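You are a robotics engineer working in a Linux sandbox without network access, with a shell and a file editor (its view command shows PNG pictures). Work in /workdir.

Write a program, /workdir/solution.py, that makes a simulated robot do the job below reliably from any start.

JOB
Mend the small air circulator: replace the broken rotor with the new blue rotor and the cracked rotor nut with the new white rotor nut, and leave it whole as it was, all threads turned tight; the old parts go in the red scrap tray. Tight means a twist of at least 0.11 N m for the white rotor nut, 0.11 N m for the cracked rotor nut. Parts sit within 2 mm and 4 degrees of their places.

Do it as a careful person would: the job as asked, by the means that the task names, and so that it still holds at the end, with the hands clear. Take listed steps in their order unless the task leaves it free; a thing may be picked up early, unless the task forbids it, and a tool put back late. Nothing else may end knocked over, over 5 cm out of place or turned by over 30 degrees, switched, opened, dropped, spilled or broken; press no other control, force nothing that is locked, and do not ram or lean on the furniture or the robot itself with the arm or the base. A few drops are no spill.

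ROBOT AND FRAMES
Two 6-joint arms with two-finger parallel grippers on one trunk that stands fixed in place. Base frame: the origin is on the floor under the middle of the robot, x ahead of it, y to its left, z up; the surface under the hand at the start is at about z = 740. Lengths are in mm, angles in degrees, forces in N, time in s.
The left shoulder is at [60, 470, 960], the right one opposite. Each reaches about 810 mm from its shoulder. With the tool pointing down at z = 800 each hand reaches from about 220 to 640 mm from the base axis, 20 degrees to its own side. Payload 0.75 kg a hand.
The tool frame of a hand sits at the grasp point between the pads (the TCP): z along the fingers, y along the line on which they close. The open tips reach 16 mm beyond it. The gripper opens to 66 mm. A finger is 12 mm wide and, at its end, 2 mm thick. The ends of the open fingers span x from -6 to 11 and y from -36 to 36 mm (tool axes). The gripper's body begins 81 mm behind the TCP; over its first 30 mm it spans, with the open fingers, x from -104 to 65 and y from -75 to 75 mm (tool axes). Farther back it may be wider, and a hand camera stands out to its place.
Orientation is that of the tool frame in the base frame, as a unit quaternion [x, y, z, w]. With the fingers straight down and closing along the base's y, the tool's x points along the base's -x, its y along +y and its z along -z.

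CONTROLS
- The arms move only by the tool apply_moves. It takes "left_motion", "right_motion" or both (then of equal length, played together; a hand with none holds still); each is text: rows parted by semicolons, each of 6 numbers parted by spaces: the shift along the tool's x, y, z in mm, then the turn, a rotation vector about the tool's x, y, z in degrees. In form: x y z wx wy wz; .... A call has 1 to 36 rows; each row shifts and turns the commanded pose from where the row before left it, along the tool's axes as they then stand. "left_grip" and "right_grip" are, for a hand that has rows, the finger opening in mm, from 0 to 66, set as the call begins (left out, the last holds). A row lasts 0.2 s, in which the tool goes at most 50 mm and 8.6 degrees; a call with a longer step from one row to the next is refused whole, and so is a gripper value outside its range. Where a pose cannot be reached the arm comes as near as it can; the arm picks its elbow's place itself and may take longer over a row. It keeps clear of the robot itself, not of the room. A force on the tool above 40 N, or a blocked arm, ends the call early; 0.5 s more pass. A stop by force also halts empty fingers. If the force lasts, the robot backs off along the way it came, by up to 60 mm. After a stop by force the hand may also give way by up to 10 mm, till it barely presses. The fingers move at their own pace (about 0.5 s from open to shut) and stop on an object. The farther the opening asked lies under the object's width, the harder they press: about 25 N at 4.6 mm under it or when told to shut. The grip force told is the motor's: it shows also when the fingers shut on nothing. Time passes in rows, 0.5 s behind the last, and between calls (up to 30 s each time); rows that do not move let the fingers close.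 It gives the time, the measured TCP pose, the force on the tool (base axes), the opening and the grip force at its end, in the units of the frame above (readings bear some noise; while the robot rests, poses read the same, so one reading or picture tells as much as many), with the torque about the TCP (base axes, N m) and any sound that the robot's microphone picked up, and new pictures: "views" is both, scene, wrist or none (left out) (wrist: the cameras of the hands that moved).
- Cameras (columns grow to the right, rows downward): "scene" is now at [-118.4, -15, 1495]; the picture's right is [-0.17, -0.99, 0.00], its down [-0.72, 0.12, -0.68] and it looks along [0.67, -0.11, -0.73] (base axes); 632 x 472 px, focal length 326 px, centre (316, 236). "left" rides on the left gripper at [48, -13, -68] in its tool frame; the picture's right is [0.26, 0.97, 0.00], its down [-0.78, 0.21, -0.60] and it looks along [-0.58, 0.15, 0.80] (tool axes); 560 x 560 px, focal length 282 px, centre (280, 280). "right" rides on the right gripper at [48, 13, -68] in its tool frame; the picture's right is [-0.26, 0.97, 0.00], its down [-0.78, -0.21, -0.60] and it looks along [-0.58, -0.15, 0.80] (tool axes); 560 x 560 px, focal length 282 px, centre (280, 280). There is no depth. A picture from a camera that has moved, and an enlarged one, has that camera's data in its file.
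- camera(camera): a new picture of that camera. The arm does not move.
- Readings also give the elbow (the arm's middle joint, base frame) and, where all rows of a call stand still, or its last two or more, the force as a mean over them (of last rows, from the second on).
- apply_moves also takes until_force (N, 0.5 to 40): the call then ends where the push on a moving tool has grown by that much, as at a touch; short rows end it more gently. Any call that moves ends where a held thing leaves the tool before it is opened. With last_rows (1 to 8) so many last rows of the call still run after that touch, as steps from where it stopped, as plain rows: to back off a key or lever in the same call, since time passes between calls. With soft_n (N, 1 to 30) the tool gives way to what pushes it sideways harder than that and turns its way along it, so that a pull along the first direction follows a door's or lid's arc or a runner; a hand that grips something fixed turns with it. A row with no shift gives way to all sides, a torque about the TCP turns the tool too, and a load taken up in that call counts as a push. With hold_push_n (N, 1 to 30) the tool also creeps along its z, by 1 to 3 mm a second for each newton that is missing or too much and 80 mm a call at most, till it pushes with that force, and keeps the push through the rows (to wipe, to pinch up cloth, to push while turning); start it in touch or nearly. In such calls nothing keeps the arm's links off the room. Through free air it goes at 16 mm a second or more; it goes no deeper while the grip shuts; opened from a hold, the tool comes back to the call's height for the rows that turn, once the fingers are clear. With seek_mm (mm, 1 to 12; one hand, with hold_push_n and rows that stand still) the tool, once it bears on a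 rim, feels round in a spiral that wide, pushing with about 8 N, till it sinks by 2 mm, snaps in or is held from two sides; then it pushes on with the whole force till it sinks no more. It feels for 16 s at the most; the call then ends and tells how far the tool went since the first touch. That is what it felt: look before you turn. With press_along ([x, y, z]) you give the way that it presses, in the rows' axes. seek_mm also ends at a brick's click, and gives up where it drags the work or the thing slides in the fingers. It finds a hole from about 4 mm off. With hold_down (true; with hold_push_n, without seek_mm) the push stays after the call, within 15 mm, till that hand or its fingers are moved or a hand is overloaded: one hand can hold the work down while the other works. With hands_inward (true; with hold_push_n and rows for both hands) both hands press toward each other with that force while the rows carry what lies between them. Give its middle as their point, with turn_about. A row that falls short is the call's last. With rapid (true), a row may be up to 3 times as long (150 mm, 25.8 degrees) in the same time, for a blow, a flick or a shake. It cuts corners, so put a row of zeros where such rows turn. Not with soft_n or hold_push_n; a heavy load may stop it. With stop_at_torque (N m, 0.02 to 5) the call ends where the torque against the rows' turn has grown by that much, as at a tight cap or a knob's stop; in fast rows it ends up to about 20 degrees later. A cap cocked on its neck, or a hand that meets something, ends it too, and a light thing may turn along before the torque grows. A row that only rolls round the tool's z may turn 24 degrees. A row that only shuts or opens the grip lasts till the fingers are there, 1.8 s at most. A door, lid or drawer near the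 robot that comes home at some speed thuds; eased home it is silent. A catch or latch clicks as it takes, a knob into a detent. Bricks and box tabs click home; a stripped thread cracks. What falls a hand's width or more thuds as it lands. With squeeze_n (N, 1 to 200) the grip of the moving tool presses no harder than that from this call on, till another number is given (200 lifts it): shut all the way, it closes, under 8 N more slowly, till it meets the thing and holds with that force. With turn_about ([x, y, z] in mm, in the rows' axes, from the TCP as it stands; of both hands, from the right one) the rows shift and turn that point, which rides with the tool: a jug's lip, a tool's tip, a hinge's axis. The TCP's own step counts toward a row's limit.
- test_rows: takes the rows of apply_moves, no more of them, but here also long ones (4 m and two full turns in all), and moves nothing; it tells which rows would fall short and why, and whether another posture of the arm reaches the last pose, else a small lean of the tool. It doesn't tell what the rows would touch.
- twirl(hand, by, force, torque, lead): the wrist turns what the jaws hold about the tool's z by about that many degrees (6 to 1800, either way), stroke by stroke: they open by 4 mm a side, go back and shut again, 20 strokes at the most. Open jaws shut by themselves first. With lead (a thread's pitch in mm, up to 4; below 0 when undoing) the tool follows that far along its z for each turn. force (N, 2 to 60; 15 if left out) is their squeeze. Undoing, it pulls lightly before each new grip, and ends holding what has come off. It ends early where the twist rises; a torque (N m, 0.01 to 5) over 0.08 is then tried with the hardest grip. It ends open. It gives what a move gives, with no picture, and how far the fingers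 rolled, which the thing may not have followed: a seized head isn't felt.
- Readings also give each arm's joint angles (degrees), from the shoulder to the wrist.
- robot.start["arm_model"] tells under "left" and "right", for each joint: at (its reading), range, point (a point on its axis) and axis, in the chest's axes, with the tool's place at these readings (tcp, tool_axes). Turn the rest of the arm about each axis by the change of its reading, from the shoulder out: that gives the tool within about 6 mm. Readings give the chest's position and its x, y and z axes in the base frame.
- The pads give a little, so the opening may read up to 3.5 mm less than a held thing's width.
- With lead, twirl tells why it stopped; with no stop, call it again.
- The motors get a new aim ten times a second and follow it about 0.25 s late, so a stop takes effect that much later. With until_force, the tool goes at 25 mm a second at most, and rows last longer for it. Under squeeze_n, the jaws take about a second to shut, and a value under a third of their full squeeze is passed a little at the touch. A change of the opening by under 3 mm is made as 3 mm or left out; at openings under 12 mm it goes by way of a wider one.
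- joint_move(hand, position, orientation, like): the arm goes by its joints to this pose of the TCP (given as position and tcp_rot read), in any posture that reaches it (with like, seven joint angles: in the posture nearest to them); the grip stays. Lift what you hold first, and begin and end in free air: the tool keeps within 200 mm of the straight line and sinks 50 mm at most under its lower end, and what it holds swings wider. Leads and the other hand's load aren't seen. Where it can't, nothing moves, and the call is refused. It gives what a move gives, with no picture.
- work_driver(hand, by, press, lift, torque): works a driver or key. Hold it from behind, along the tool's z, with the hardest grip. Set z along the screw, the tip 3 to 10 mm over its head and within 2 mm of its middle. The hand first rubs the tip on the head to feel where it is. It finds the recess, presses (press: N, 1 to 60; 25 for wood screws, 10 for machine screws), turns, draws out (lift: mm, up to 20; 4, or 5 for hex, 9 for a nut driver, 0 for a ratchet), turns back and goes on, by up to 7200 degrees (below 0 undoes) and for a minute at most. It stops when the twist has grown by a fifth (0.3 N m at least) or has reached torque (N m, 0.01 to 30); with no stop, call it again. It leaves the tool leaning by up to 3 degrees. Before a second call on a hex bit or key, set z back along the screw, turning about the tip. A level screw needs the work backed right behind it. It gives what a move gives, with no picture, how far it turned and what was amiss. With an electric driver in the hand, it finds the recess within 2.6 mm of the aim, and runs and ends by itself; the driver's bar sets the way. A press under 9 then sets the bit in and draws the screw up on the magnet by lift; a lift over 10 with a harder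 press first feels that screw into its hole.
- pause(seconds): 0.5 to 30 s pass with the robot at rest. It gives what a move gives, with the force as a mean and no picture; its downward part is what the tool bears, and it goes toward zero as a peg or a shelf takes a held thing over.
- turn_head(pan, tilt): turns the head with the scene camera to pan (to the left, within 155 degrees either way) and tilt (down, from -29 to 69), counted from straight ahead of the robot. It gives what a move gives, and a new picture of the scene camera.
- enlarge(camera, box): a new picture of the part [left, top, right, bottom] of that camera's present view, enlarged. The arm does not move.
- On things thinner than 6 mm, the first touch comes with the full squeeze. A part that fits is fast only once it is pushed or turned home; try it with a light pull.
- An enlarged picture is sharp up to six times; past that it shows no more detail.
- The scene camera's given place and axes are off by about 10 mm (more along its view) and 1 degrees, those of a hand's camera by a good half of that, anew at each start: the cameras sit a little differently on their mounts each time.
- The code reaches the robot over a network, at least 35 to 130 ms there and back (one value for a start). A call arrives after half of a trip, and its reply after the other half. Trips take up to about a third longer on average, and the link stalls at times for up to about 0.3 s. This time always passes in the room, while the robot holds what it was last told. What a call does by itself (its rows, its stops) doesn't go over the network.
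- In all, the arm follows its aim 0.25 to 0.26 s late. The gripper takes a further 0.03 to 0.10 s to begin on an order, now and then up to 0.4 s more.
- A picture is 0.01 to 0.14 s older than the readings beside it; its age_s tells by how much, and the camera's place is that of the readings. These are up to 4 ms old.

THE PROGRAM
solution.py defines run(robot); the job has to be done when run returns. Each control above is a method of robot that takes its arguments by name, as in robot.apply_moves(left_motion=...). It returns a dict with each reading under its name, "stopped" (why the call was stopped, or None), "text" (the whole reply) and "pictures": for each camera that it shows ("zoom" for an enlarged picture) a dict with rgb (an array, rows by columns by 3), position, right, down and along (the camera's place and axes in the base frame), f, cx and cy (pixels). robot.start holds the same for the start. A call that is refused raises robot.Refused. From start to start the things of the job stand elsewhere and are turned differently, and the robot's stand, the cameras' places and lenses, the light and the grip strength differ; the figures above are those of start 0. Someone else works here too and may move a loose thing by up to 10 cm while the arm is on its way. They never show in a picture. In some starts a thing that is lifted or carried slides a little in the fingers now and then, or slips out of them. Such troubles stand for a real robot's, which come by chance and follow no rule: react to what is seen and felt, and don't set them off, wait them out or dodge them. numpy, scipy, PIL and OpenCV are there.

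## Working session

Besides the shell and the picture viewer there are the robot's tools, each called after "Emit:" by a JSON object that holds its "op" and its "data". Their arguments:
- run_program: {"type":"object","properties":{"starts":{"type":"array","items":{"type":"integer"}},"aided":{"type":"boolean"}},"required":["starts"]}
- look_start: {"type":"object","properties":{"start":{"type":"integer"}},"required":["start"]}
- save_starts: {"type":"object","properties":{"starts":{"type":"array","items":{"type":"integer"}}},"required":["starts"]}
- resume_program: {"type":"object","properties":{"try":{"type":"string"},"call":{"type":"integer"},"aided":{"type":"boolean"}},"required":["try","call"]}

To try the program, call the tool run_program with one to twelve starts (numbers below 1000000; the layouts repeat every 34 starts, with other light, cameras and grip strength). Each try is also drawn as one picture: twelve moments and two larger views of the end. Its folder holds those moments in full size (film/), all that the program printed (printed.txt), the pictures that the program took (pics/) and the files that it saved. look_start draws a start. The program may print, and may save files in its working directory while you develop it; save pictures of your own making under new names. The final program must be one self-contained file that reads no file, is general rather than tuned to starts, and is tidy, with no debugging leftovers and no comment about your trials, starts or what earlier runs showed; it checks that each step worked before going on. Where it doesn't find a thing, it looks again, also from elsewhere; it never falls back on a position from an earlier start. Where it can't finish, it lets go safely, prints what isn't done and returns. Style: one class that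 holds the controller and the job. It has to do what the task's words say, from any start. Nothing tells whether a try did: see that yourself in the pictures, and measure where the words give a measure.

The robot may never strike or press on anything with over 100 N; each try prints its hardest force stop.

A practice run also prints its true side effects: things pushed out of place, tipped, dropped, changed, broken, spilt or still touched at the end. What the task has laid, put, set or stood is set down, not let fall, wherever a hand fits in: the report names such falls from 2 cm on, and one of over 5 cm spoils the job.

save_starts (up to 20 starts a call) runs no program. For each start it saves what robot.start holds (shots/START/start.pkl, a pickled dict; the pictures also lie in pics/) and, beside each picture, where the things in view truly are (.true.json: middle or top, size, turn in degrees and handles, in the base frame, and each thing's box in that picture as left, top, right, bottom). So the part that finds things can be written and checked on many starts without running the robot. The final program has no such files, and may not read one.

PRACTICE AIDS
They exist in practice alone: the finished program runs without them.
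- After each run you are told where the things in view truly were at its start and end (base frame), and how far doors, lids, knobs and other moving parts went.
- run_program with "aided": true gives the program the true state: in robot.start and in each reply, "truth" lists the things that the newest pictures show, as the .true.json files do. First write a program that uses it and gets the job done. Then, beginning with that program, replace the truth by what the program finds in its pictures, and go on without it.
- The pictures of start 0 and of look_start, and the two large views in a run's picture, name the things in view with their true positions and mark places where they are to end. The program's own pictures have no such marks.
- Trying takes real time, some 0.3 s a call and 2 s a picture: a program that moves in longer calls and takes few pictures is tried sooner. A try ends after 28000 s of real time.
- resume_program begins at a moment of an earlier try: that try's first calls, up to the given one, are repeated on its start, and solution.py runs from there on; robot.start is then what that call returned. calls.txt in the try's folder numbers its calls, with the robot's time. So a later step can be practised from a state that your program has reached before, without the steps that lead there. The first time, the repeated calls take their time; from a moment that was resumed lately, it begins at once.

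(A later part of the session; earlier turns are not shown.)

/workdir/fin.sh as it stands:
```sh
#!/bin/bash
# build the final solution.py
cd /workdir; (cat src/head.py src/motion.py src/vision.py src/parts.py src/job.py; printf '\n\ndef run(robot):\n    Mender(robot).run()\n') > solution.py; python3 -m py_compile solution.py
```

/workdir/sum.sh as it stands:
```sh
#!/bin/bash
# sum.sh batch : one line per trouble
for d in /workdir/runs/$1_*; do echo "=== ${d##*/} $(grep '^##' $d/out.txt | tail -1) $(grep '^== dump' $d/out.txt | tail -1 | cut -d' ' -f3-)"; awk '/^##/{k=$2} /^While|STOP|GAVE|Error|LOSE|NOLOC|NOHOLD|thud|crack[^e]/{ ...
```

Emit:
{"op": "run_program", "data": {"starts": [400,401,402,403,404,405,406,407,408,409,410,411], "aided": true}}

```text
start 400: the program ran to its end; ended at 1191 s after 755 calls; force stops 0; side effects: none; picture: runs/107_start400/film.png
truly, at the start (base frame, mm): blue rotor middle [520.0, 139.0, 763.0], turned -90.0 degrees; front guard middle [470.0, -35.0, 864.0], turned -90.0 degrees; white rotor nut middle [490.0, -213.0, 758.0], turned -116.0 degrees; guard pin middle [470.0, 57.0, 854.0], turned -90.0 degrees; guard pin middle [470.0, -127.0, 854.0], turned -90.0 degrees; broken rotor middle [463.0, -38.0, 835.0], turned -90.0 degrees; cracked rotor nut middle [470.0, -35.0, 858.0], turned -90.0 degrees; red scrap tray top [450.0, 319.0, 753.0], turned -90.0 degrees; small fan body middle [470.0, -35.0, 804.0], turned -90.0 degrees; fan parts board middle [450.0, 30.0, 750.0], turned -90.0 degrees; red scrap tray middle [450.0, 319.0, 760.0], turned -90.0 degrees
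truly, at the end (base frame, mm): blue rotor middle [459.0, -48.0, 835.0], turned -132.0 degrees; front guard middle [461.0, -45.0, 864.0], turned -90.0 degrees; white rotor nut middle [461.0, -46.0, 858.0], turned -114.0 degrees; guard pin middle [460.0, 46.0, 854.0], turned -83.0 degrees; guard pin middle [462.0, -138.0, 854.0], turned -78.0 degrees; broken rotor middle [471.0, 309.0, 767.0], turned -75.0 degrees; cracked rotor nut middle [371.0, 315.0, 762.0], turned -149.0 degrees; red scrap tray top [450.0, 318.0, 753.0], turned -90.0 degrees; red scrap tray middle [450.0, 318.0, 760.0], turned -90.0 degrees

start 401: the program ran to its end; ended at 1224 s after 792 calls; force stops 0; side effects: none; picture: runs/107_start401/film.png
truly, at the start (base frame, mm): blue rotor middle [520.0, 39.0, 763.0], turned -90.0 degrees; front guard middle [470.0, -135.0, 864.0], turned -90.0 degrees; white rotor nut middle [313.0, -213.0, 758.0], turned 137.0 degrees; guard pin middle [470.0, -43.0, 854.0], turned -90.0 degrees; guard pin middle [470.0, -227.0, 854.0], turned -90.0 degrees; broken rotor middle [463.0, -138.0, 835.0], turned -90.0 degrees; cracked rotor nut middle [470.0, -135.0, 858.0], turned -90.0 degrees; red scrap tray top [450.0, 219.0, 753.0], turned -90.0 degrees; small fan body middle [470.0, -135.0, 804.0], turned -90.0 degrees; fan parts board middle [450.0, -70.0, 750.0], turned -90.0 degrees; red scrap tray middle [450.0, 219.0, 760.0], turned -90.0 degrees
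truly, at the end (base frame, mm): blue rotor middle [467.0, -138.0, 835.0], turned -132.0 degrees; front guard middle [469.0, -135.0, 864.0], turned -90.0 degrees; guard pin middle [469.0, -43.0, 854.0], turned -102.0 degrees; guard pin middle [470.0, -227.0, 854.0], turned -100.0 degrees; broken rotor middle [476.0, 208.0, 767.0], turned -36.0 degrees; cracked rotor nut middle [378.0, 215.0, 762.0], turned 7.0 degrees; red scrap tray top [450.0, 219.0, 753.0], turned -90.0 degrees; red scrap tray middle [450.0, 219.0, 760.0], turned -90.0 degrees; small fan body middle [469.0, -135.0, 804.0], turned -90.0 degrees

start 402: the program ran to its end; ended at 1064 s after 669 calls; force stops 0; side effects: none; picture: runs/107_start402/film.png
truly, at the start (base frame, mm): blue rotor middle [520.0, 89.0, 763.0], turned -90.0 degrees; front guard middle [470.0, -85.0, 864.0], turned -90.0 degrees; white rotor nut middle [483.0, -222.0, 758.0], turned -46.0 degrees; guard pin middle [470.0, 7.0, 854.0], turned -90.0 degrees; guard pin middle [470.0, -177.0, 854.0], turned -90.0 degrees; broken rotor middle [463.0, -88.0, 835.0], turned -90.0 degrees; red scrap tray top [450.0, 269.0, 753.0], turned -90.0 degrees; small fan body middle [470.0, -85.0, 804.0], turned -90.0 degrees; fan parts board middle [450.0, -20.0, 750.0], turned -90.0 degrees; red scrap tray middle [450.0, 269.0, 760.0], turned -90.0 degrees
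truly, at the end (base frame, mm): blue rotor middle [468.0, -82.0, 835.0], turned 107.0 degrees; front guard middle [469.0, -85.0, 864.0], turned -91.0 degrees; white rotor nut middle [469.0, -85.0, 858.0], turned -67.0 degrees; guard pin middle [471.0, 6.0, 854.0], turned -102.0 degrees; guard pin middle [468.0, -177.0, 854.0], turned -80.0 degrees; broken rotor middle [472.0, 266.0, 767.0], turned -109.0 degrees; cracked rotor nut middle [374.0, 264.0, 762.0], turned 40.0 degrees; red scrap tray top [450.0, 269.0, 753.0], turned -90.0 degrees; red scrap tray middle [450.0, 269.0, 760.0], turned -90.0 degrees

start 403: the program ran to its end; ended at 1120 s after 728 calls; force stops 0; side effects: none; picture: runs/107_start403/film.png
truly, at the start (base frame, mm): blue rotor middle [470.0, 89.0, 763.0], turned -90.0 degrees; front guard middle [420.0, -85.0, 864.0], turned -90.0 degrees; white rotor nut middle [388.0, -264.0, 758.0], turned 84.0 degrees; guard pin middle [420.0, 7.0, 854.0], turned -90.0 degrees; guard pin middle [420.0, -177.0, 854.0], turned -90.0 degrees; broken rotor middle [413.0, -88.0, 835.0], turned -90.0 degrees; cracked rotor nut middle [420.0, -85.0, 858.0], turned -90.0 degrees; red scrap tray top [400.0, 269.0, 753.0], turned -90.0 degrees; fan parts board middle [400.0, -20.0, 750.0], turned -90.0 degrees; small fan body middle [420.0, -85.0, 804.0], turned -90.0 degrees; red scrap tray middle [400.0, 269.0, 760.0], turned -90.0 degrees; small air circulator leaflet middle [702.0, -23.0, 873.0], turned -86.0 degrees
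truly, at the end (base frame, mm): blue rotor middle [419.0, -90.0, 835.0], turned -101.0 degrees; front guard middle [420.0, -86.0, 864.0], turned -89.0 degrees; white rotor nut middle [420.0, -87.0, 858.0], turned 102.0 degrees; guard pin middle [418.0, 5.0, 854.0], turned -94.0 degrees; guard pin middle [422.0, -179.0, 854.0], turned -100.0 degrees; broken rotor middle [419.0, 262.0, 767.0], turned -93.0 degrees; cracked rotor nut middle [324.0, 265.0, 762.0], turned 38.0 degrees; red scrap tray top [400.0, 269.0, 753.0], turned -90.0 degrees; red scrap tray middle [400.0, 269.0, 760.0], turned -90.0 degrees; small fan body middle [420.0, -87.0, 804.0], turned -89.0 degrees

start 404: the program ran to its end; ended at 1204 s after 729 calls; force stops 0; side effects: none; picture: runs/107_start404/film.png
truly, at the start (base frame, mm): blue rotor middle [568.0, -2.0, 763.0], turned -4.0 degrees; front guard middle [570.0, -185.0, 864.0], turned -90.0 degrees; white rotor nut middle [586.0, -320.0, 758.0], turned 122.0 degrees; guard pin middle [570.0, -93.0, 854.0], turned -90.0 degrees; guard pin middle [570.0, -277.0, 854.0], turned -90.0 degrees; broken rotor middle [563.0, -188.0, 835.0], turned -90.0 degrees; cracked rotor nut middle [570.0, -185.0, 858.0], turned -90.0 degrees; red scrap tray top [550.0, 169.0, 753.0], turned -90.0 degrees; small fan body middle [570.0, -185.0, 804.0], turned -90.0 degrees; red scrap tray middle [550.0, 169.0, 760.0], turned -90.0 degrees; fan parts board middle [550.0, -120.0, 750.0], turned -90.0 degrees
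truly, at the end (base frame, mm): blue rotor middle [564.0, -191.0, 835.0], turned -52.0 degrees; front guard middle [563.0, -188.0, 864.0], turned -89.0 degrees; white rotor nut middle [563.0, -189.0, 858.0], turned 76.0 degrees; guard pin middle [561.0, -97.0, 854.0], turned -102.0 degrees; guard pin middle [564.0, -281.0, 854.0], turned -100.0 degrees; broken rotor middle [572.0, 159.0, 767.0], turned -43.0 degrees; cracked rotor nut middle [471.0, 165.0, 762.0], turned -31.0 degrees; red scrap tray top [550.0, 169.0, 753.0], turned -90.0 degrees; small fan body middle [563.0, -189.0, 804.0], turned -89.0 degrees; red scrap tray middle [550.0, 169.0, 760.0], turned -90.0 degrees

start 405: the program ran to its end; ended at 1183 s after 751 calls; force stops 0; side effects: none; picture: runs/107_start405/film.png
truly, at the start (base frame, mm): blue rotor middle [485.0, 50.0, 763.0], turned 99.0 degrees; front guard middle [520.0, -135.0, 864.0], turned -90.0 degrees; white rotor nut middle [366.0, -328.0, 758.0], turned -154.0 degrees; guard pin middle [520.0, -43.0, 854.0], turned -90.0 degrees; guard pin middle [520.0, -227.0, 854.0], turned -90.0 degrees; broken rotor middle [513.0, -138.0, 835.0], turned -90.0 degrees; red scrap tray top [500.0, 219.0, 753.0], turned -90.0 degrees; fan parts board middle [500.0, -70.0, 750.0], turned -90.0 degrees; small fan body middle [520.0, -135.0, 804.0], turned -90.0 degrees; red scrap tray middle [500.0, 219.0, 760.0], turned -90.0 degrees
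truly, at the end (base frame, mm): blue rotor middle [518.0, -134.0, 835.0], turned 66.0 degrees; front guard middle [516.0, -136.0, 864.0], turned -89.0 degrees; white rotor nut middle [516.0, -137.0, 858.0], turned -140.0 degrees; guard pin middle [515.0, -45.0, 854.0], turned -97.0 degrees; guard pin middle [518.0, -229.0, 854.0], turned -78.0 degrees; broken rotor middle [536.0, 216.0, 767.0], turned 63.0 degrees; cracked rotor nut middle [423.0, 217.0, 762.0], turned 12.0 degrees; red scrap tray top [500.0, 219.0, 753.0], turned -90.0 degrees; red scrap tray middle [500.0, 219.0, 760.0], turned -90.0 degrees; small fan body middle [516.0, -137.0, 804.0], turned -89.0 degrees

start 406: the program ran to its end; ended at 1069 s after 682 calls; force stops 0; side effects: none; picture: runs/107_start406/film.png
truly, at the start (base frame, mm): blue rotor middle [520.0, 39.0, 763.0], turned -90.0 degrees; front guard middle [470.0, -135.0, 864.0], turned -90.0 degrees; white rotor nut middle [292.0, -256.0, 758.0], turned 9.0 degrees; guard pin middle [470.0, -227.0, 854.0], turned -90.0 degrees; broken rotor middle [463.0, -138.0, 835.0], turned -90.0 degrees; cracked rotor nut middle [470.0, -135.0, 858.0], turned -90.0 degrees; red scrap tray top [450.0, 219.0, 753.0], turned -90.0 degrees; small fan body middle [470.0, -135.0, 804.0], turned -90.0 degrees; red scrap tray middle [450.0, 219.0, 760.0], turned -90.0 degrees; fan parts board middle [450.0, -70.0, 750.0], turned -90.0 degrees; small air circulator leaflet middle [773.0, -97.0, 873.0], turned -88.0 degrees
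truly, at the end (base frame, mm): blue rotor middle [465.0, -139.0, 835.0], turned -134.0 degrees; front guard middle [467.0, -136.0, 864.0], turned -91.0 degrees; guard pin middle [469.0, -44.0, 854.0], turned -103.0 degrees; guard pin middle [465.0, -228.0, 854.0], turned -84.0 degrees; broken rotor middle [476.0, 208.0, 767.0], turned -35.0 degrees; cracked rotor nut middle [376.0, 215.0, 762.0], turned 20.0 degrees; red scrap tray top [450.0, 219.0, 753.0], turned -90.0 degrees; red scrap tray middle [450.0, 219.0, 760.0], turned -90.0 degrees; small fan body middle [467.0, -136.0, 804.0], turned -91.0 degrees

start 407: the program ran to its end; ended at 1127 s after 703 calls; force stops 0; side effects: none; picture: runs/107_start407/film.png
truly, at the start (base frame, mm): blue rotor middle [520.0, 139.0, 763.0], turned -90.0 degrees; front guard middle [470.0, -35.0, 864.0], turned -90.0 degrees; white rotor nut middle [321.0, -5.0, 758.0], turned 66.0 degrees; guard pin middle [470.0, -127.0, 854.0], turned -90.0 degrees; broken rotor middle [463.0, -38.0, 835.0], turned -90.0 degrees; cracked rotor nut middle [470.0, -35.0, 858.0], turned -90.0 degrees; red scrap tray top [450.0, 319.0, 753.0], turned -90.0 degrees; small fan body middle [470.0, -35.0, 804.0], turned -90.0 degrees; fan parts board middle [450.0, 30.0, 750.0], turned -90.0 degrees; red scrap tray middle [450.0, 319.0, 760.0], turned -90.0 degrees
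truly, at the end (base frame, mm): blue rotor middle [464.0, -37.0, 835.0], turned -152.0 degrees; front guard middle [467.0, -35.0, 864.0], turned -90.0 degrees; guard pin middle [468.0, 56.0, 854.0], turned -83.0 degrees; guard pin middle [467.0, -128.0, 854.0], turned -98.0 degrees; broken rotor middle [472.0, 308.0, 767.0], turned -74.0 degrees; cracked rotor nut middle [376.0, 313.0, 762.0], turned 58.0 degrees; red scrap tray top [450.0, 319.0, 753.0], turned -90.0 degrees; red scrap tray middle [450.0, 319.0, 760.0], turned -90.0 degrees

start 408: the program ran to its end; ended at 1126 s after 726 calls; force stops 0; side effects: none; picture: runs/107_start408/film.png
truly, at the start (base frame, mm): blue rotor middle [520.0, -61.0, 763.0], turned -90.0 degrees; front guard middle [470.0, -235.0, 864.0], turned -90.0 degrees; white rotor nut middle [326.0, -233.0, 758.0], turned 18.0 degrees; guard pin middle [470.0, -143.0, 854.0], turned -90.0 degrees; guard pin middle [470.0, -327.0, 854.0], turned -90.0 degrees; broken rotor middle [463.0, -238.0, 835.0], turned -90.0 degrees; red scrap tray top [450.0, 119.0, 753.0], turned -90.0 degrees; small fan body middle [470.0, -235.0, 804.0], turned -90.0 degrees; red scrap tray middle [450.0, 119.0, 760.0], turned -90.0 degrees; fan parts board middle [450.0, -170.0, 750.0], turned -90.0 degrees; small air circulator leaflet middle [754.0, -249.0, 873.0], turned -90.0 degrees
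truly, at the end (base frame, mm): blue rotor middle [468.0, -239.0, 835.0], turned -104.0 degrees; front guard middle [469.0, -237.0, 864.0], turned -92.0 degrees; white rotor nut middle [469.0, -236.0, 858.0], turned 14.0 degrees; guard pin middle [473.0, -144.0, 854.0], turned -78.0 degrees; guard pin middle [465.0, -328.0, 854.0], turned -81.0 degrees; broken rotor middle [478.0, 113.0, 767.0], turned 13.0 degrees; cracked rotor nut middle [378.0, 115.0, 765.0], turned 117.0 degrees; red scrap tray top [450.0, 119.0, 753.0], turned -90.0 degrees; small fan body middle [469.0, -236.0, 804.0], turned -92.0 degrees; fan parts board middle [450.0, -170.0, 750.0], turned -90.0 degrees; red scrap tray middle [450.0, 119.0, 760.0], turned -90.0 degrees

start 409: the program ran to its end; ended at 1078 s after 679 calls; force stops 0; side effects: none; picture: runs/107_start409/film.png
truly, at the start (base frame, mm): blue rotor middle [470.0, 89.0, 763.0], turned -90.0 degrees; front guard middle [420.0, -85.0, 864.0], turned -90.0 degrees; white rotor nut middle [379.0, -235.0, 758.0], turned -95.0 degrees; guard pin middle [420.0, 7.0, 854.0], turned -90.0 degrees; guard pin middle [420.0, -177.0, 854.0], turned -90.0 degrees; broken rotor middle [413.0, -88.0, 835.0], turned -90.0 degrees; cracked rotor nut middle [420.0, -85.0, 858.0], turned -90.0 degrees; red scrap tray top [400.0, 269.0, 753.0], turned -90.0 degrees; small fan body middle [420.0, -85.0, 804.0], turned -90.0 degrees; fan parts board middle [400.0, -20.0, 750.0], turned -90.0 degrees; red scrap tray middle [400.0, 269.0, 760.0], turned -90.0 degrees; small air circulator leaflet middle [699.0, -115.0, 873.0], turned -93.0 degrees
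truly, at the end (base frame, mm): blue rotor middle [414.0, -89.0, 835.0], turned -133.0 degrees; front guard middle [417.0, -88.0, 864.0], turned -91.0 degrees; white rotor nut middle [417.0, -87.0, 858.0], turned -151.0 degrees; guard pin middle [418.0, 5.0, 854.0], turned -84.0 degrees; guard pin middle [415.0, -179.0, 854.0], turned -128.0 degrees; broken rotor middle [423.0, 261.0, 767.0], turned -92.0 degrees; cracked rotor nut middle [326.0, 264.0, 762.0], turned 42.0 degrees; red scrap tray top [400.0, 269.0, 753.0], turned -90.0 degrees; red scrap tray middle [400.0, 269.0, 760.0], turned -90.0 degrees; small fan body middle [417.0, -87.0, 804.0], turned -91.0 degrees

start 410: the program ran to its end; ended at 1083 s after 671 calls; force stops 0; side effects: none; picture: runs/107_start410/film.png
truly, at the start (base frame, mm): blue rotor middle [520.0, -11.0, 763.0], turned -90.0 degrees; front guard middle [470.0, -185.0, 864.0], turned -90.0 degrees; white rotor nut middle [290.0, -371.0, 758.0], turned 149.0 degrees; guard pin middle [470.0, -93.0, 854.0], turned -90.0 degrees; guard pin middle [470.0, -277.0, 854.0], turned -90.0 degrees; broken rotor middle [463.0, -188.0, 835.0], turned -90.0 degrees; red scrap tray top [450.0, 169.0, 753.0], turned -90.0 degrees; red scrap tray middle [450.0, 169.0, 760.0], turned -90.0 degrees; small fan body middle [470.0, -185.0, 804.0], turned -90.0 degrees; fan parts board middle [450.0, -120.0, 750.0], turned -90.0 degrees
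truly, at the end (base frame, mm): blue rotor middle [467.0, -188.0, 835.0], turned -132.0 degrees; front guard middle [469.0, -186.0, 864.0], turned -91.0 degrees; white rotor nut middle [469.0, -186.0, 858.0], turned 151.0 degrees; guard pin middle [471.0, -94.0, 854.0], turned -88.0 degrees; guard pin middle [467.0, -278.0, 854.0], turned -102.0 degrees; broken rotor middle [475.0, 157.0, 767.0], turned -33.0 degrees; cracked rotor nut middle [374.0, 163.0, 762.0], turned 15.0 degrees; red scrap tray top [450.0, 169.0, 753.0], turned -90.0 degrees; small fan body middle [469.0, -186.0, 804.0], turned -91.0 degrees; red scrap tray middle [450.0, 169.0, 760.0], turned -90.0 degrees; fan parts board middle [450.0, -120.0, 750.0], turned -90.0 degrees

start 411: the program ran to its end; ended at 1081 s after 675 calls; force stops 0; side effects: none; picture: runs/107_start411/film.png
truly, at the start (base frame, mm): blue rotor middle [470.0, -11.0, 763.0], turned -90.0 degrees; front guard middle [420.0, -185.0, 864.0], turned -90.0 degrees; white rotor nut middle [393.0, -373.0, 758.0], turned -152.0 degrees; guard pin middle [420.0, -93.0, 854.0], turned -90.0 degrees; guard pin middle [420.0, -277.0, 854.0], turned -90.0 degrees; broken rotor middle [413.0, -188.0, 835.0], turned -90.0 degrees; cracked rotor nut middle [420.0, -185.0, 858.0], turned -90.0 degrees; red scrap tray top [400.0, 169.0, 753.0], turned -90.0 degrees; red scrap tray middle [400.0, 169.0, 760.0], turned -90.0 degrees; fan parts board middle [400.0, -120.0, 750.0], turned -90.0 degrees; small fan body middle [420.0, -185.0, 804.0], turned -90.0 degrees
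truly, at the end (base frame, mm): blue rotor middle [419.0, -189.0, 835.0], turned -102.0 degrees; front guard middle [420.0, -186.0, 864.0], turned -92.0 degrees; guard pin middle [423.0, -94.0, 854.0], turned -92.0 degrees; guard pin middle [417.0, -278.0, 854.0], turned -103.0 degrees; broken rotor middle [427.0, 159.0, 767.0], turned -38.0 degrees; cracked rotor nut middle [325.0, 166.0, 762.0], turned 16.0 degrees; red scrap tray top [400.0, 169.0, 753.0], turned -90.0 degrees; small fan body middle [420.0, -186.0, 804.0], turned -92.0 degrees; red scrap tray middle [400.0, 169.0, 760.0], turned -90.0 degrees; fan parts board middle [400.0, -120.0, 750.0], turned -90.0 degrees
```

```bash
cd /workdir && ./sum.sh 107 150 10
```

```text
=== 107_start400 ## 8 checking the work s09 call 755 t 1190.8
=== 107_start401 ## 8 checking the work s09 call 792 t 1223.5
 [2] 269 NOLOC cracked rotor nut h18 s0.31 o1 [-173.1 129. 0.1] y61.6 t0.4 T [-127, 193, 0] y80 t0
 [2] While putting the cracked rotor nut in the tray: the cracked rotor nut isn't where it was seen.
=== 107_start402 ## 8 checking the work s09 call 669 t 1063.8
=== 107_start403 ## 8 checking the work s09 call 728 t 1119.6
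=== 107_start404 ## 8 checking the work s09 call 729 t 1203.9
 [2] While putting the cracked rotor nut in the tray: the fingers didn't close on the cracked rotor nut.
=== 107_start405 ## 8 checking the work s09 call 751 t 1183.1
 [4] 395 NOLOC blue rotor h10 s0.08 o0 [-163.3 157.1 -0.2] y-24.9 t0.0 T [-94, 172, 0] y172 t0
 [4] While fitting the blue rotor: the blue rotor isn't where it was seen.
=== 107_start406 ## 8 checking the work s09 call 682 t 1068.7
=== 107_start407 ## 8 checking the work s09 call 703 t 1127.1
=== 107_start408 ## 8 checking the work s09 call 726 t 1125.8
=== 107_start409 ## 8 checking the work s09 call 679 t 1078.2
 [5] While screwing the white nut on tight: there is no room for the hand at the white rotor nut.
=== 107_start410 ## 8 checking the work s09 call 671 t 1082.5
=== 107_start411 ## 8 checking the work s09 call 675 t 1080.8
```

```bash
cd /workdir && grep -n -B7 -A12 '^While' runs/107_start404/out.txt | sed 's/  */ /g' | cut -c1-150; echo; grep -n -B5 -A16 '^While' runs/107_start409/out.txt | sed 's/  */ /g' | cut -c1-150; echo; ./f.sh 107_start408 2 2 150 | tail -14; grep -n 'TIGHT' src/head.py
```

```text
69- 272 loc fan's rim h88 s0.85 o1 [-2. -1.4 -0.3] y0.2 t0.2 T [-2, -1, 0] y0 t0
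70- 278 hold cracked rotor nut h35 s0.81 o1 d [ 0.4 2.1 -0. ] [-1.2 -0.9 -0.3] [-157.3 182.9 34.5] y52.1 t1.1 T [-158, 182, 33] y76 t8
71- 284 approach left cracked rotor nut hd -54 lean 5 roll 0
72- 288 loc cracked rotor nut h57 s0.85 o2 [-162.3 180.7 2.9] y52.0 t0.2 T [-161, 179, 0] y76 t0
73- 292 lower [-162.2 179.8 12.3] to 11.1/1: 9.6/0.8 [-163.6 182.1]
74- shut 294 pt [-162.1 180.2 9.9] lag [-0.3 0.6 -0.1 -0.1 0.6 0.1] F [ 1.8 -3.1 1.3] Mz 0.00 gap 38.0
75- SETBACK 294 []
76:While putting the cracked rotor nut in the tray: the fingers didn't close on the cracked rotor nut.
77- 301 loc fan's rim h170 s0.94 o1 [-2.4 -1.6 0.9] y0.2 t0.7 T [-2, -1, 0] y0 t0
78- 304 loc fan's rim h104 s0.88 o0 [-2.2 -1.2 0.2] y0.2 t0.1 T [-2, -1, 0] y0 t0
79- 304 loc fan h142 s0.92 o0 [-2.2 -1.2 0.2] y0.3 t0.0 T [-2, -1, 0] y0 t0
80- 306 approach left cracked rotor nut hd -54 lean 5 roll 0
81- 310 loc cracked rotor nut h60 s0.88 o1 [-150.9 164.6 2.2] y52.0 t0.1 T [-149, 163, 0] y42 t0
82- 313 loc cracked rotor nut h57 s0.85 o2 [-150.3 164.5 2.9] y52.0 t0.3 T [-149, 163, 0] y42 t0
83- 319 lower [-150.7 165. 11. ] to 11.0/1: [-150.7 165. ]
84- shut 320 pt [-151.6 165.3 11.1] lag [ 0. 0. -0. -0.2 -0.3 0.1] F [-4.1 4.8 -0.2] Mz 0.05 gap 24.5
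85- 325 loc scrap tray h69 s0.86 o2 [-22.5 351. 1.1] y-0.1 t0.8 T [-20, 354, 0] y0 t0
86- 328 hold cracked rotor nut h37 s0.79 o1 d [-0.4 4.4 0.1] [-0.9 -0.1 3.9] [-96.8 349.8 32.8] y69.2 t4.3 T [-96, 350, 34] y59 t0
87- 335 loc scrap tray h80 s1.00 o4 [-21.3 350.2 2.4] y-0.6 t1.6 T [-20, 354, 0] y0 t0
88- tint cracked rotor nut 0.58 [-95.3 348.2 15. ] T [-98, 350, 4] y59 t0

111-== dump s05 call 402 t 658.2
112-## 5 screwing the white nut on tight
113- 402 approach right white rotor nut hd 21 lean 5 roll 0
114- 406 loc white rotor nut h53 s0.79 o0 [ -41.6 -150. -0.1] y0.0 t0.1 T [-41, -150, 0] y-5 t0
115- SETBACK 406 []
116:While screwing the white nut on tight: there is no room for the hand at the white rotor nut.
117- 413 loc fan's rim h174 s0.97 o0 [-1.6 -0.5 0.7] y1.0 t0.4 T [-1, 0, 0] y1 t0
118- 416 loc fan's rim h102 s0.91 o0 [-1.2 -0.2 0.1] y1.0 t0.1 T [-1, 0, 0] y1 t0
119- 416 loc fan h139 s0.94 o0 [-1.1 -0.3 0.1] y1.1 t0.1 T [-1, 0, 0] y1 t0
120- 416 approach right white rotor nut hd 97 lean 5 roll 0
121- 420 loc white rotor nut h53 s0.80 o0 [ -41. -150. -0.1] y0.0 t0.0 T [-41, -150, 0] y-5 t0
122- 424 lower [ -40.7 -150.5 10.4] to 8.0/1: 7.2/0.7 [ -42.2 -150.1]
123- shut 425 pt [ -40.9 -149.2 7.3] lag [0.2 0.4 0. 0. 0.3 0. ] F [-0.8 -1.3 1.7] Mz 0.05 gap 24.1
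124- 430 hold white rotor nut h33 s0.82 o0 d [-0.3 0.4 0. ] [-1.2 -0. 0.6] [ -1.5 1. 133.9] y-49.8 t0.6 T [-2, 0, 135] y-56 t0
125- 431 loc fan's rim h79 s0.86 o0 [-1.3 -0.1 -0. ] y1.1 t0.1 T [-1, 0, 0] y1 t0
126- 452 land white rotor nut n21 z0 8 at [ 0.9 0.4 0.7 -0. ] end [ 0.9 -0.3 -4.4 -0. ] F1
127- 452 lower [ -0.5 0.5 105.5] to 105.5/4: [-0.5 0.5]
128- 454 creep [ -0.4 -0.2 110.3] 0 err [-0.9 -1.1 -5.2] Fz -6.4
129- 455 creep [ -0.4 -0.2 110.3] -2 err [-0.9 -1.1 -5.1] Fz -9.0
130- 456 creep [ -0.4 -0.2 110.3] -4 err [-1.1 -1.2 -5.1] Fz -9.2
131- 463 loc fan's rim h100 s0.88 o0 [-2.6 -1.6 0.1] y1.1 t0.1 T [-3, -2, 0] y-1 t0
132- 463 loc fan h143 s0.94 o0 [-2.5 -1.7 0. ] y-0.5 t0.1 T [-3, -2, 0] y-1 t0

=== 107_start408
63:THREAD_PITCH, THREAD_LENGTH, TIGHT = 1.0, 6.1, 0.11
```

```bash
cd /workdir && cat f.sh; awk '/^## 5/{p=1} /^## 6/{p=0} p' runs/107_start402/out.txt | tail -22 | sed 's/  */ /g' | cut -c1-330; echo; for d in runs/107_*; do echo -n "${d##*_} "; grep -i 'feel' $d/out.txt | tail -2 | sed 's/  */ /g' | awk '{n=length($0); printf "%s | ", substr($0, (n>70?n-70:1))}'; echo; done
```

```text
#!/bin/bash
# f.sh run from to [width]
echo "=== $1"; sed 's/lag \[[^]]*\]//; s/  */ /g; s/\[ /[/g; s/\(\.[0-9]\)[0-9]\{5,\}/\1/g' /workdir/runs/$1/out.txt | awk "/^## $2 /{p=1} /^## $3 /{p=0} p" | cut -c1-${4:-170}
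 tw 485 -270 p3.8 [-0.2 1.2 11.2] Mz 0.03 j6 0.35 
 489 loc fan's rim h81 s0.79 o0 [-1. -0.4 0.2] y-0.6 t0.1 T [-1, -1, 0] y-1 t0
 tw 493 -270 p3.1 [-0.3 0.5 10.1] Mz 0.06 j6 0.25 
 497 loc fan's rim h80 s0.79 o0 [-0.8 -0.5 -0. ] y-0.6 t0.1 T [-1, -1, 0] y-1 t0
 tw 503 -270 p2.3 [-0.4 0.2 8.8] Mz 0.03 j6 0.25 
 507 loc fan's rim h79 s0.82 o0 [-1.1 -0.4 0.2] y-0.6 t0.1 T [-1, -1, 0] y-1 t0
 tw 510 -270 p1.6 [-0.3 -0.1 8.4] Mz 0.02 j6 0.35 
 514 loc fan's rim h82 s0.80 o0 [-1.1 -0.4 0.1] y-0.6 t0.1 T [-1, -1, 0] y-1 t0
0.07 0.04 0.10 0.07 0.07 0.07 0.04 0.06 0.08 0.09 0.05 0.05 0.05 0.03 0.04 0.05 0.05 0.07 0.06 0.08 tw 540 -10 p0.3 [-1. 0.7 11.5] Mz 0.18 j6 0.55 
 tw 541 -4 p0.3 [-0.9 0.7 11.4] Mz 0.16 j6 0.55 
 tw 542 -4 p0.3 [-1. 0.7 11.3] Mz 0.2 j6 0.75 
 tw 543 -4 p0.2 [-0.8 0.8 11.3] Mz 0.21 j6 0.65 
 tw 544 -4 p0.2 [-0.8 0.9 11.3] Mz 0.24 j6 0.85 
 tw 545 -4 p0.2 [-0.7 0.9 11.1] Mz 0.21 j6 0.75 
 tw 546 -4 p0.2 [-0.8 0.9 11. ] Mz 0.26 j6 0.85 
 tw 547 -4 p0.2 [-0.9 1. 10.7] Mz 0.35 j6 1.15 
 551 loc fan's rim h79 s0.81 o0 [-0.9 0.1 0. ] y-0.6 t0.1 T [-1, 0, 0] y-1 t0
 tw 556 -3 p0.2 [ 0.8 -0.2 10.5] Mz 0.27 j6 0.75 
 563 loc fan's rim h108 s0.91 o0 [-0.9 -0.4 0.1] y-0.6 t0.1 T [-1, -1, 0] y-1 t0
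 563 loc fan h144 s0.93 o0 [-0.9 -0.4 0.1] y-0.9 t0.0 T [-1, -1, 0] y-1 t0
 564 loc white rotor nut h55 s0.82 o0 [ -1. -0.5 100.3] y-0.9 t0.0 T [-1, -1, 100] y23 t0
== dump s06 call 564 t 919.8

start400 
start401 
start402 
start403 
start404 
start405 
start406 
start407 
start408 
start409 
start410 
start411 
```

```bash
cd /workdir && for d in runs/107_*; do echo -n "${d##*_} "; awk '/^## 5/{p=1} /^## 6/{p=0} p' $d/out.txt | grep -o "Mz -\?[0-9.]* j6\|loc fan's rim.*y-\?[0-9.]* t[0-9.]* T" | sed "s/loc fan's rim.* y\(-\?[0-9.]*\) t.*/(\1)/; s/Mz //; s/ j6//" | tail -22 | tr '\n' ' '; echo; done; awk 'length>120' src/*.py | wc -l; ./fin.sh; python3 -m pyflakes solution.py 2>&1 | head; python3 - <<'E'
import ast,re,collections
s=open('/workdir/solution.py').read();t=ast.parse(s)
names=[n.name for n in ast.walk(t) if isinstance(n,ast.FunctionDef)]
for n in t.body:
    if isinstance(n,ast.Assign):
        for x in ast.walk(n.targets[0]):
            if isinstance(x,ast.Name): names.append(x.id)
    if isinstance(n,(ast.Import,ast.ImportFrom)): names+=[a.asname or a.name for a in n.names]
print([n for n in names if len(re.findall(r'\b%s\b'%re.escape(n),s))<2])
print([n.name for n in t.body if isinstance(n,ast.ClassDef)])
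attrs=collections.Counter((n.attr,type(n.ctx).__name__) for n in ast.walk(t) if isinstance(n,ast.Attribute))
print([a for a,c in attrs if c=='Store' and (a,'Load') not in attrs])
E
```

```text
start400 (-0.5) 0.06 (-0.5) 0.08 (-0.5) 0.05 (-0.5) 0.07 (-0.5) 0.06 (-0.5) 0.09 (-0.5) 0.18 0.2 0.2 0.19 0.22 0.39 (-0.5) 0.36 (-0.5) 
start401 0.06 (0.7) 0.01 (0.7) 0.1 (0.7) 0.05 (0.7) 0.07 (0.7) 0.09 (0.7) 0.21 0.23 0.26 0.25 0.29 (0.7) 0.24 0.21 0.28 (0.7) 
start402 (-0.6) 0.1 (-0.6) 0.03 (-0.6) 0.06 (-0.6) 0.03 (-0.6) 0.02 (-0.6) 0.18 0.16 0.2 0.21 0.24 0.21 0.26 0.35 (-0.6) 0.27 (-0.6) 
start403 0.11 (1.3) 0.1 (1.3) 0.08 (1.3) 0.08 (1.3) 0.1 (1.3) 0.02 (1.3) 0.18 0.22 0.22 0.26 0.45 (1.3) 0.21 0.28 0.35 (1.3) 
start404 (-1.1) 0.09 (-1.1) 0.08 (-1.1) 0.11 (-1.1) 0.06 (-1.1) 0.12 (-1.1) 0.08 (-1.1) 0.11 (-1.1) 0.19 0.22 0.26 0.45 (-1.1) 0.36 (-1.1) 
start405 (0.9) 0.08 (0.9) 0.06 (0.9) 0.01 (0.9) 0.08 (0.9) 0.07 (0.9) 0.08 (0.9) 0.2 0.18 0.2 0.22 0.38 (0.9) 0.22 0.35 (0.9) 
start406 (0.1) (-2.0) 0.1 (-2.0) 0.07 (-2.0) 0.04 (-2.0) 0.08 (-2.0) 0.07 (-2.0) 0.11 (-2.0) 0.05 (-2.0) 0.21 0.3 (-2.0) 0.24 0.28 (-2.0) 
start407 0.09 (0.3) 0.06 (0.3) 0.03 (0.3) 0.06 (0.3) 0.09 (0.3) 0.05 (0.3) 0.2 0.2 0.2 0.25 0.38 (0.3) 0.2 0.19 0.52 (0.3) 
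start408 (-0.4) (-0.4) (-1.8) 0.09 (-1.8) 0.1 (-1.8) 0.13 (-1.8) 0.08 (-1.8) 0.07 (-1.8) 0.02 (-1.8) 0.09 (-1.8) 0.25 0.32 (-1.8) 0.56 (-1.8) 
start409 (-0.5) 0.06 (-0.5) 0.08 (-0.5) 0.07 (-0.5) 0.06 (-0.5) 0.11 (-0.5) 0.09 (-0.5) 0.22 0.2 0.22 0.25 0.25 0.47 (-0.5) 0.54 (-0.5) 
start410 (-0.8) 0.07 (-0.8) 0.08 (-0.8) 0.07 (-0.8) 0.05 (-0.8) 0.08 (-0.8) 0.07 (-0.8) 0.09 (-0.8) 0.22 0.2 0.21 0.28 (-0.8) 0.29 (-0.8) 
start411 0.1 (-0.4) 0.05 (-0.4) 0.03 (-0.4) 0.07 (-0.4) 0.05 (-0.4) 0.01 (-0.4) 0.06 (-0.4) 0.2 0.21 0.18 0.18 0.27 (-0.4) 0.35 (-0.4) 
0
python3.13: No module named pyflakes
['__init__']
['Setback', 'Mender']
[]
```

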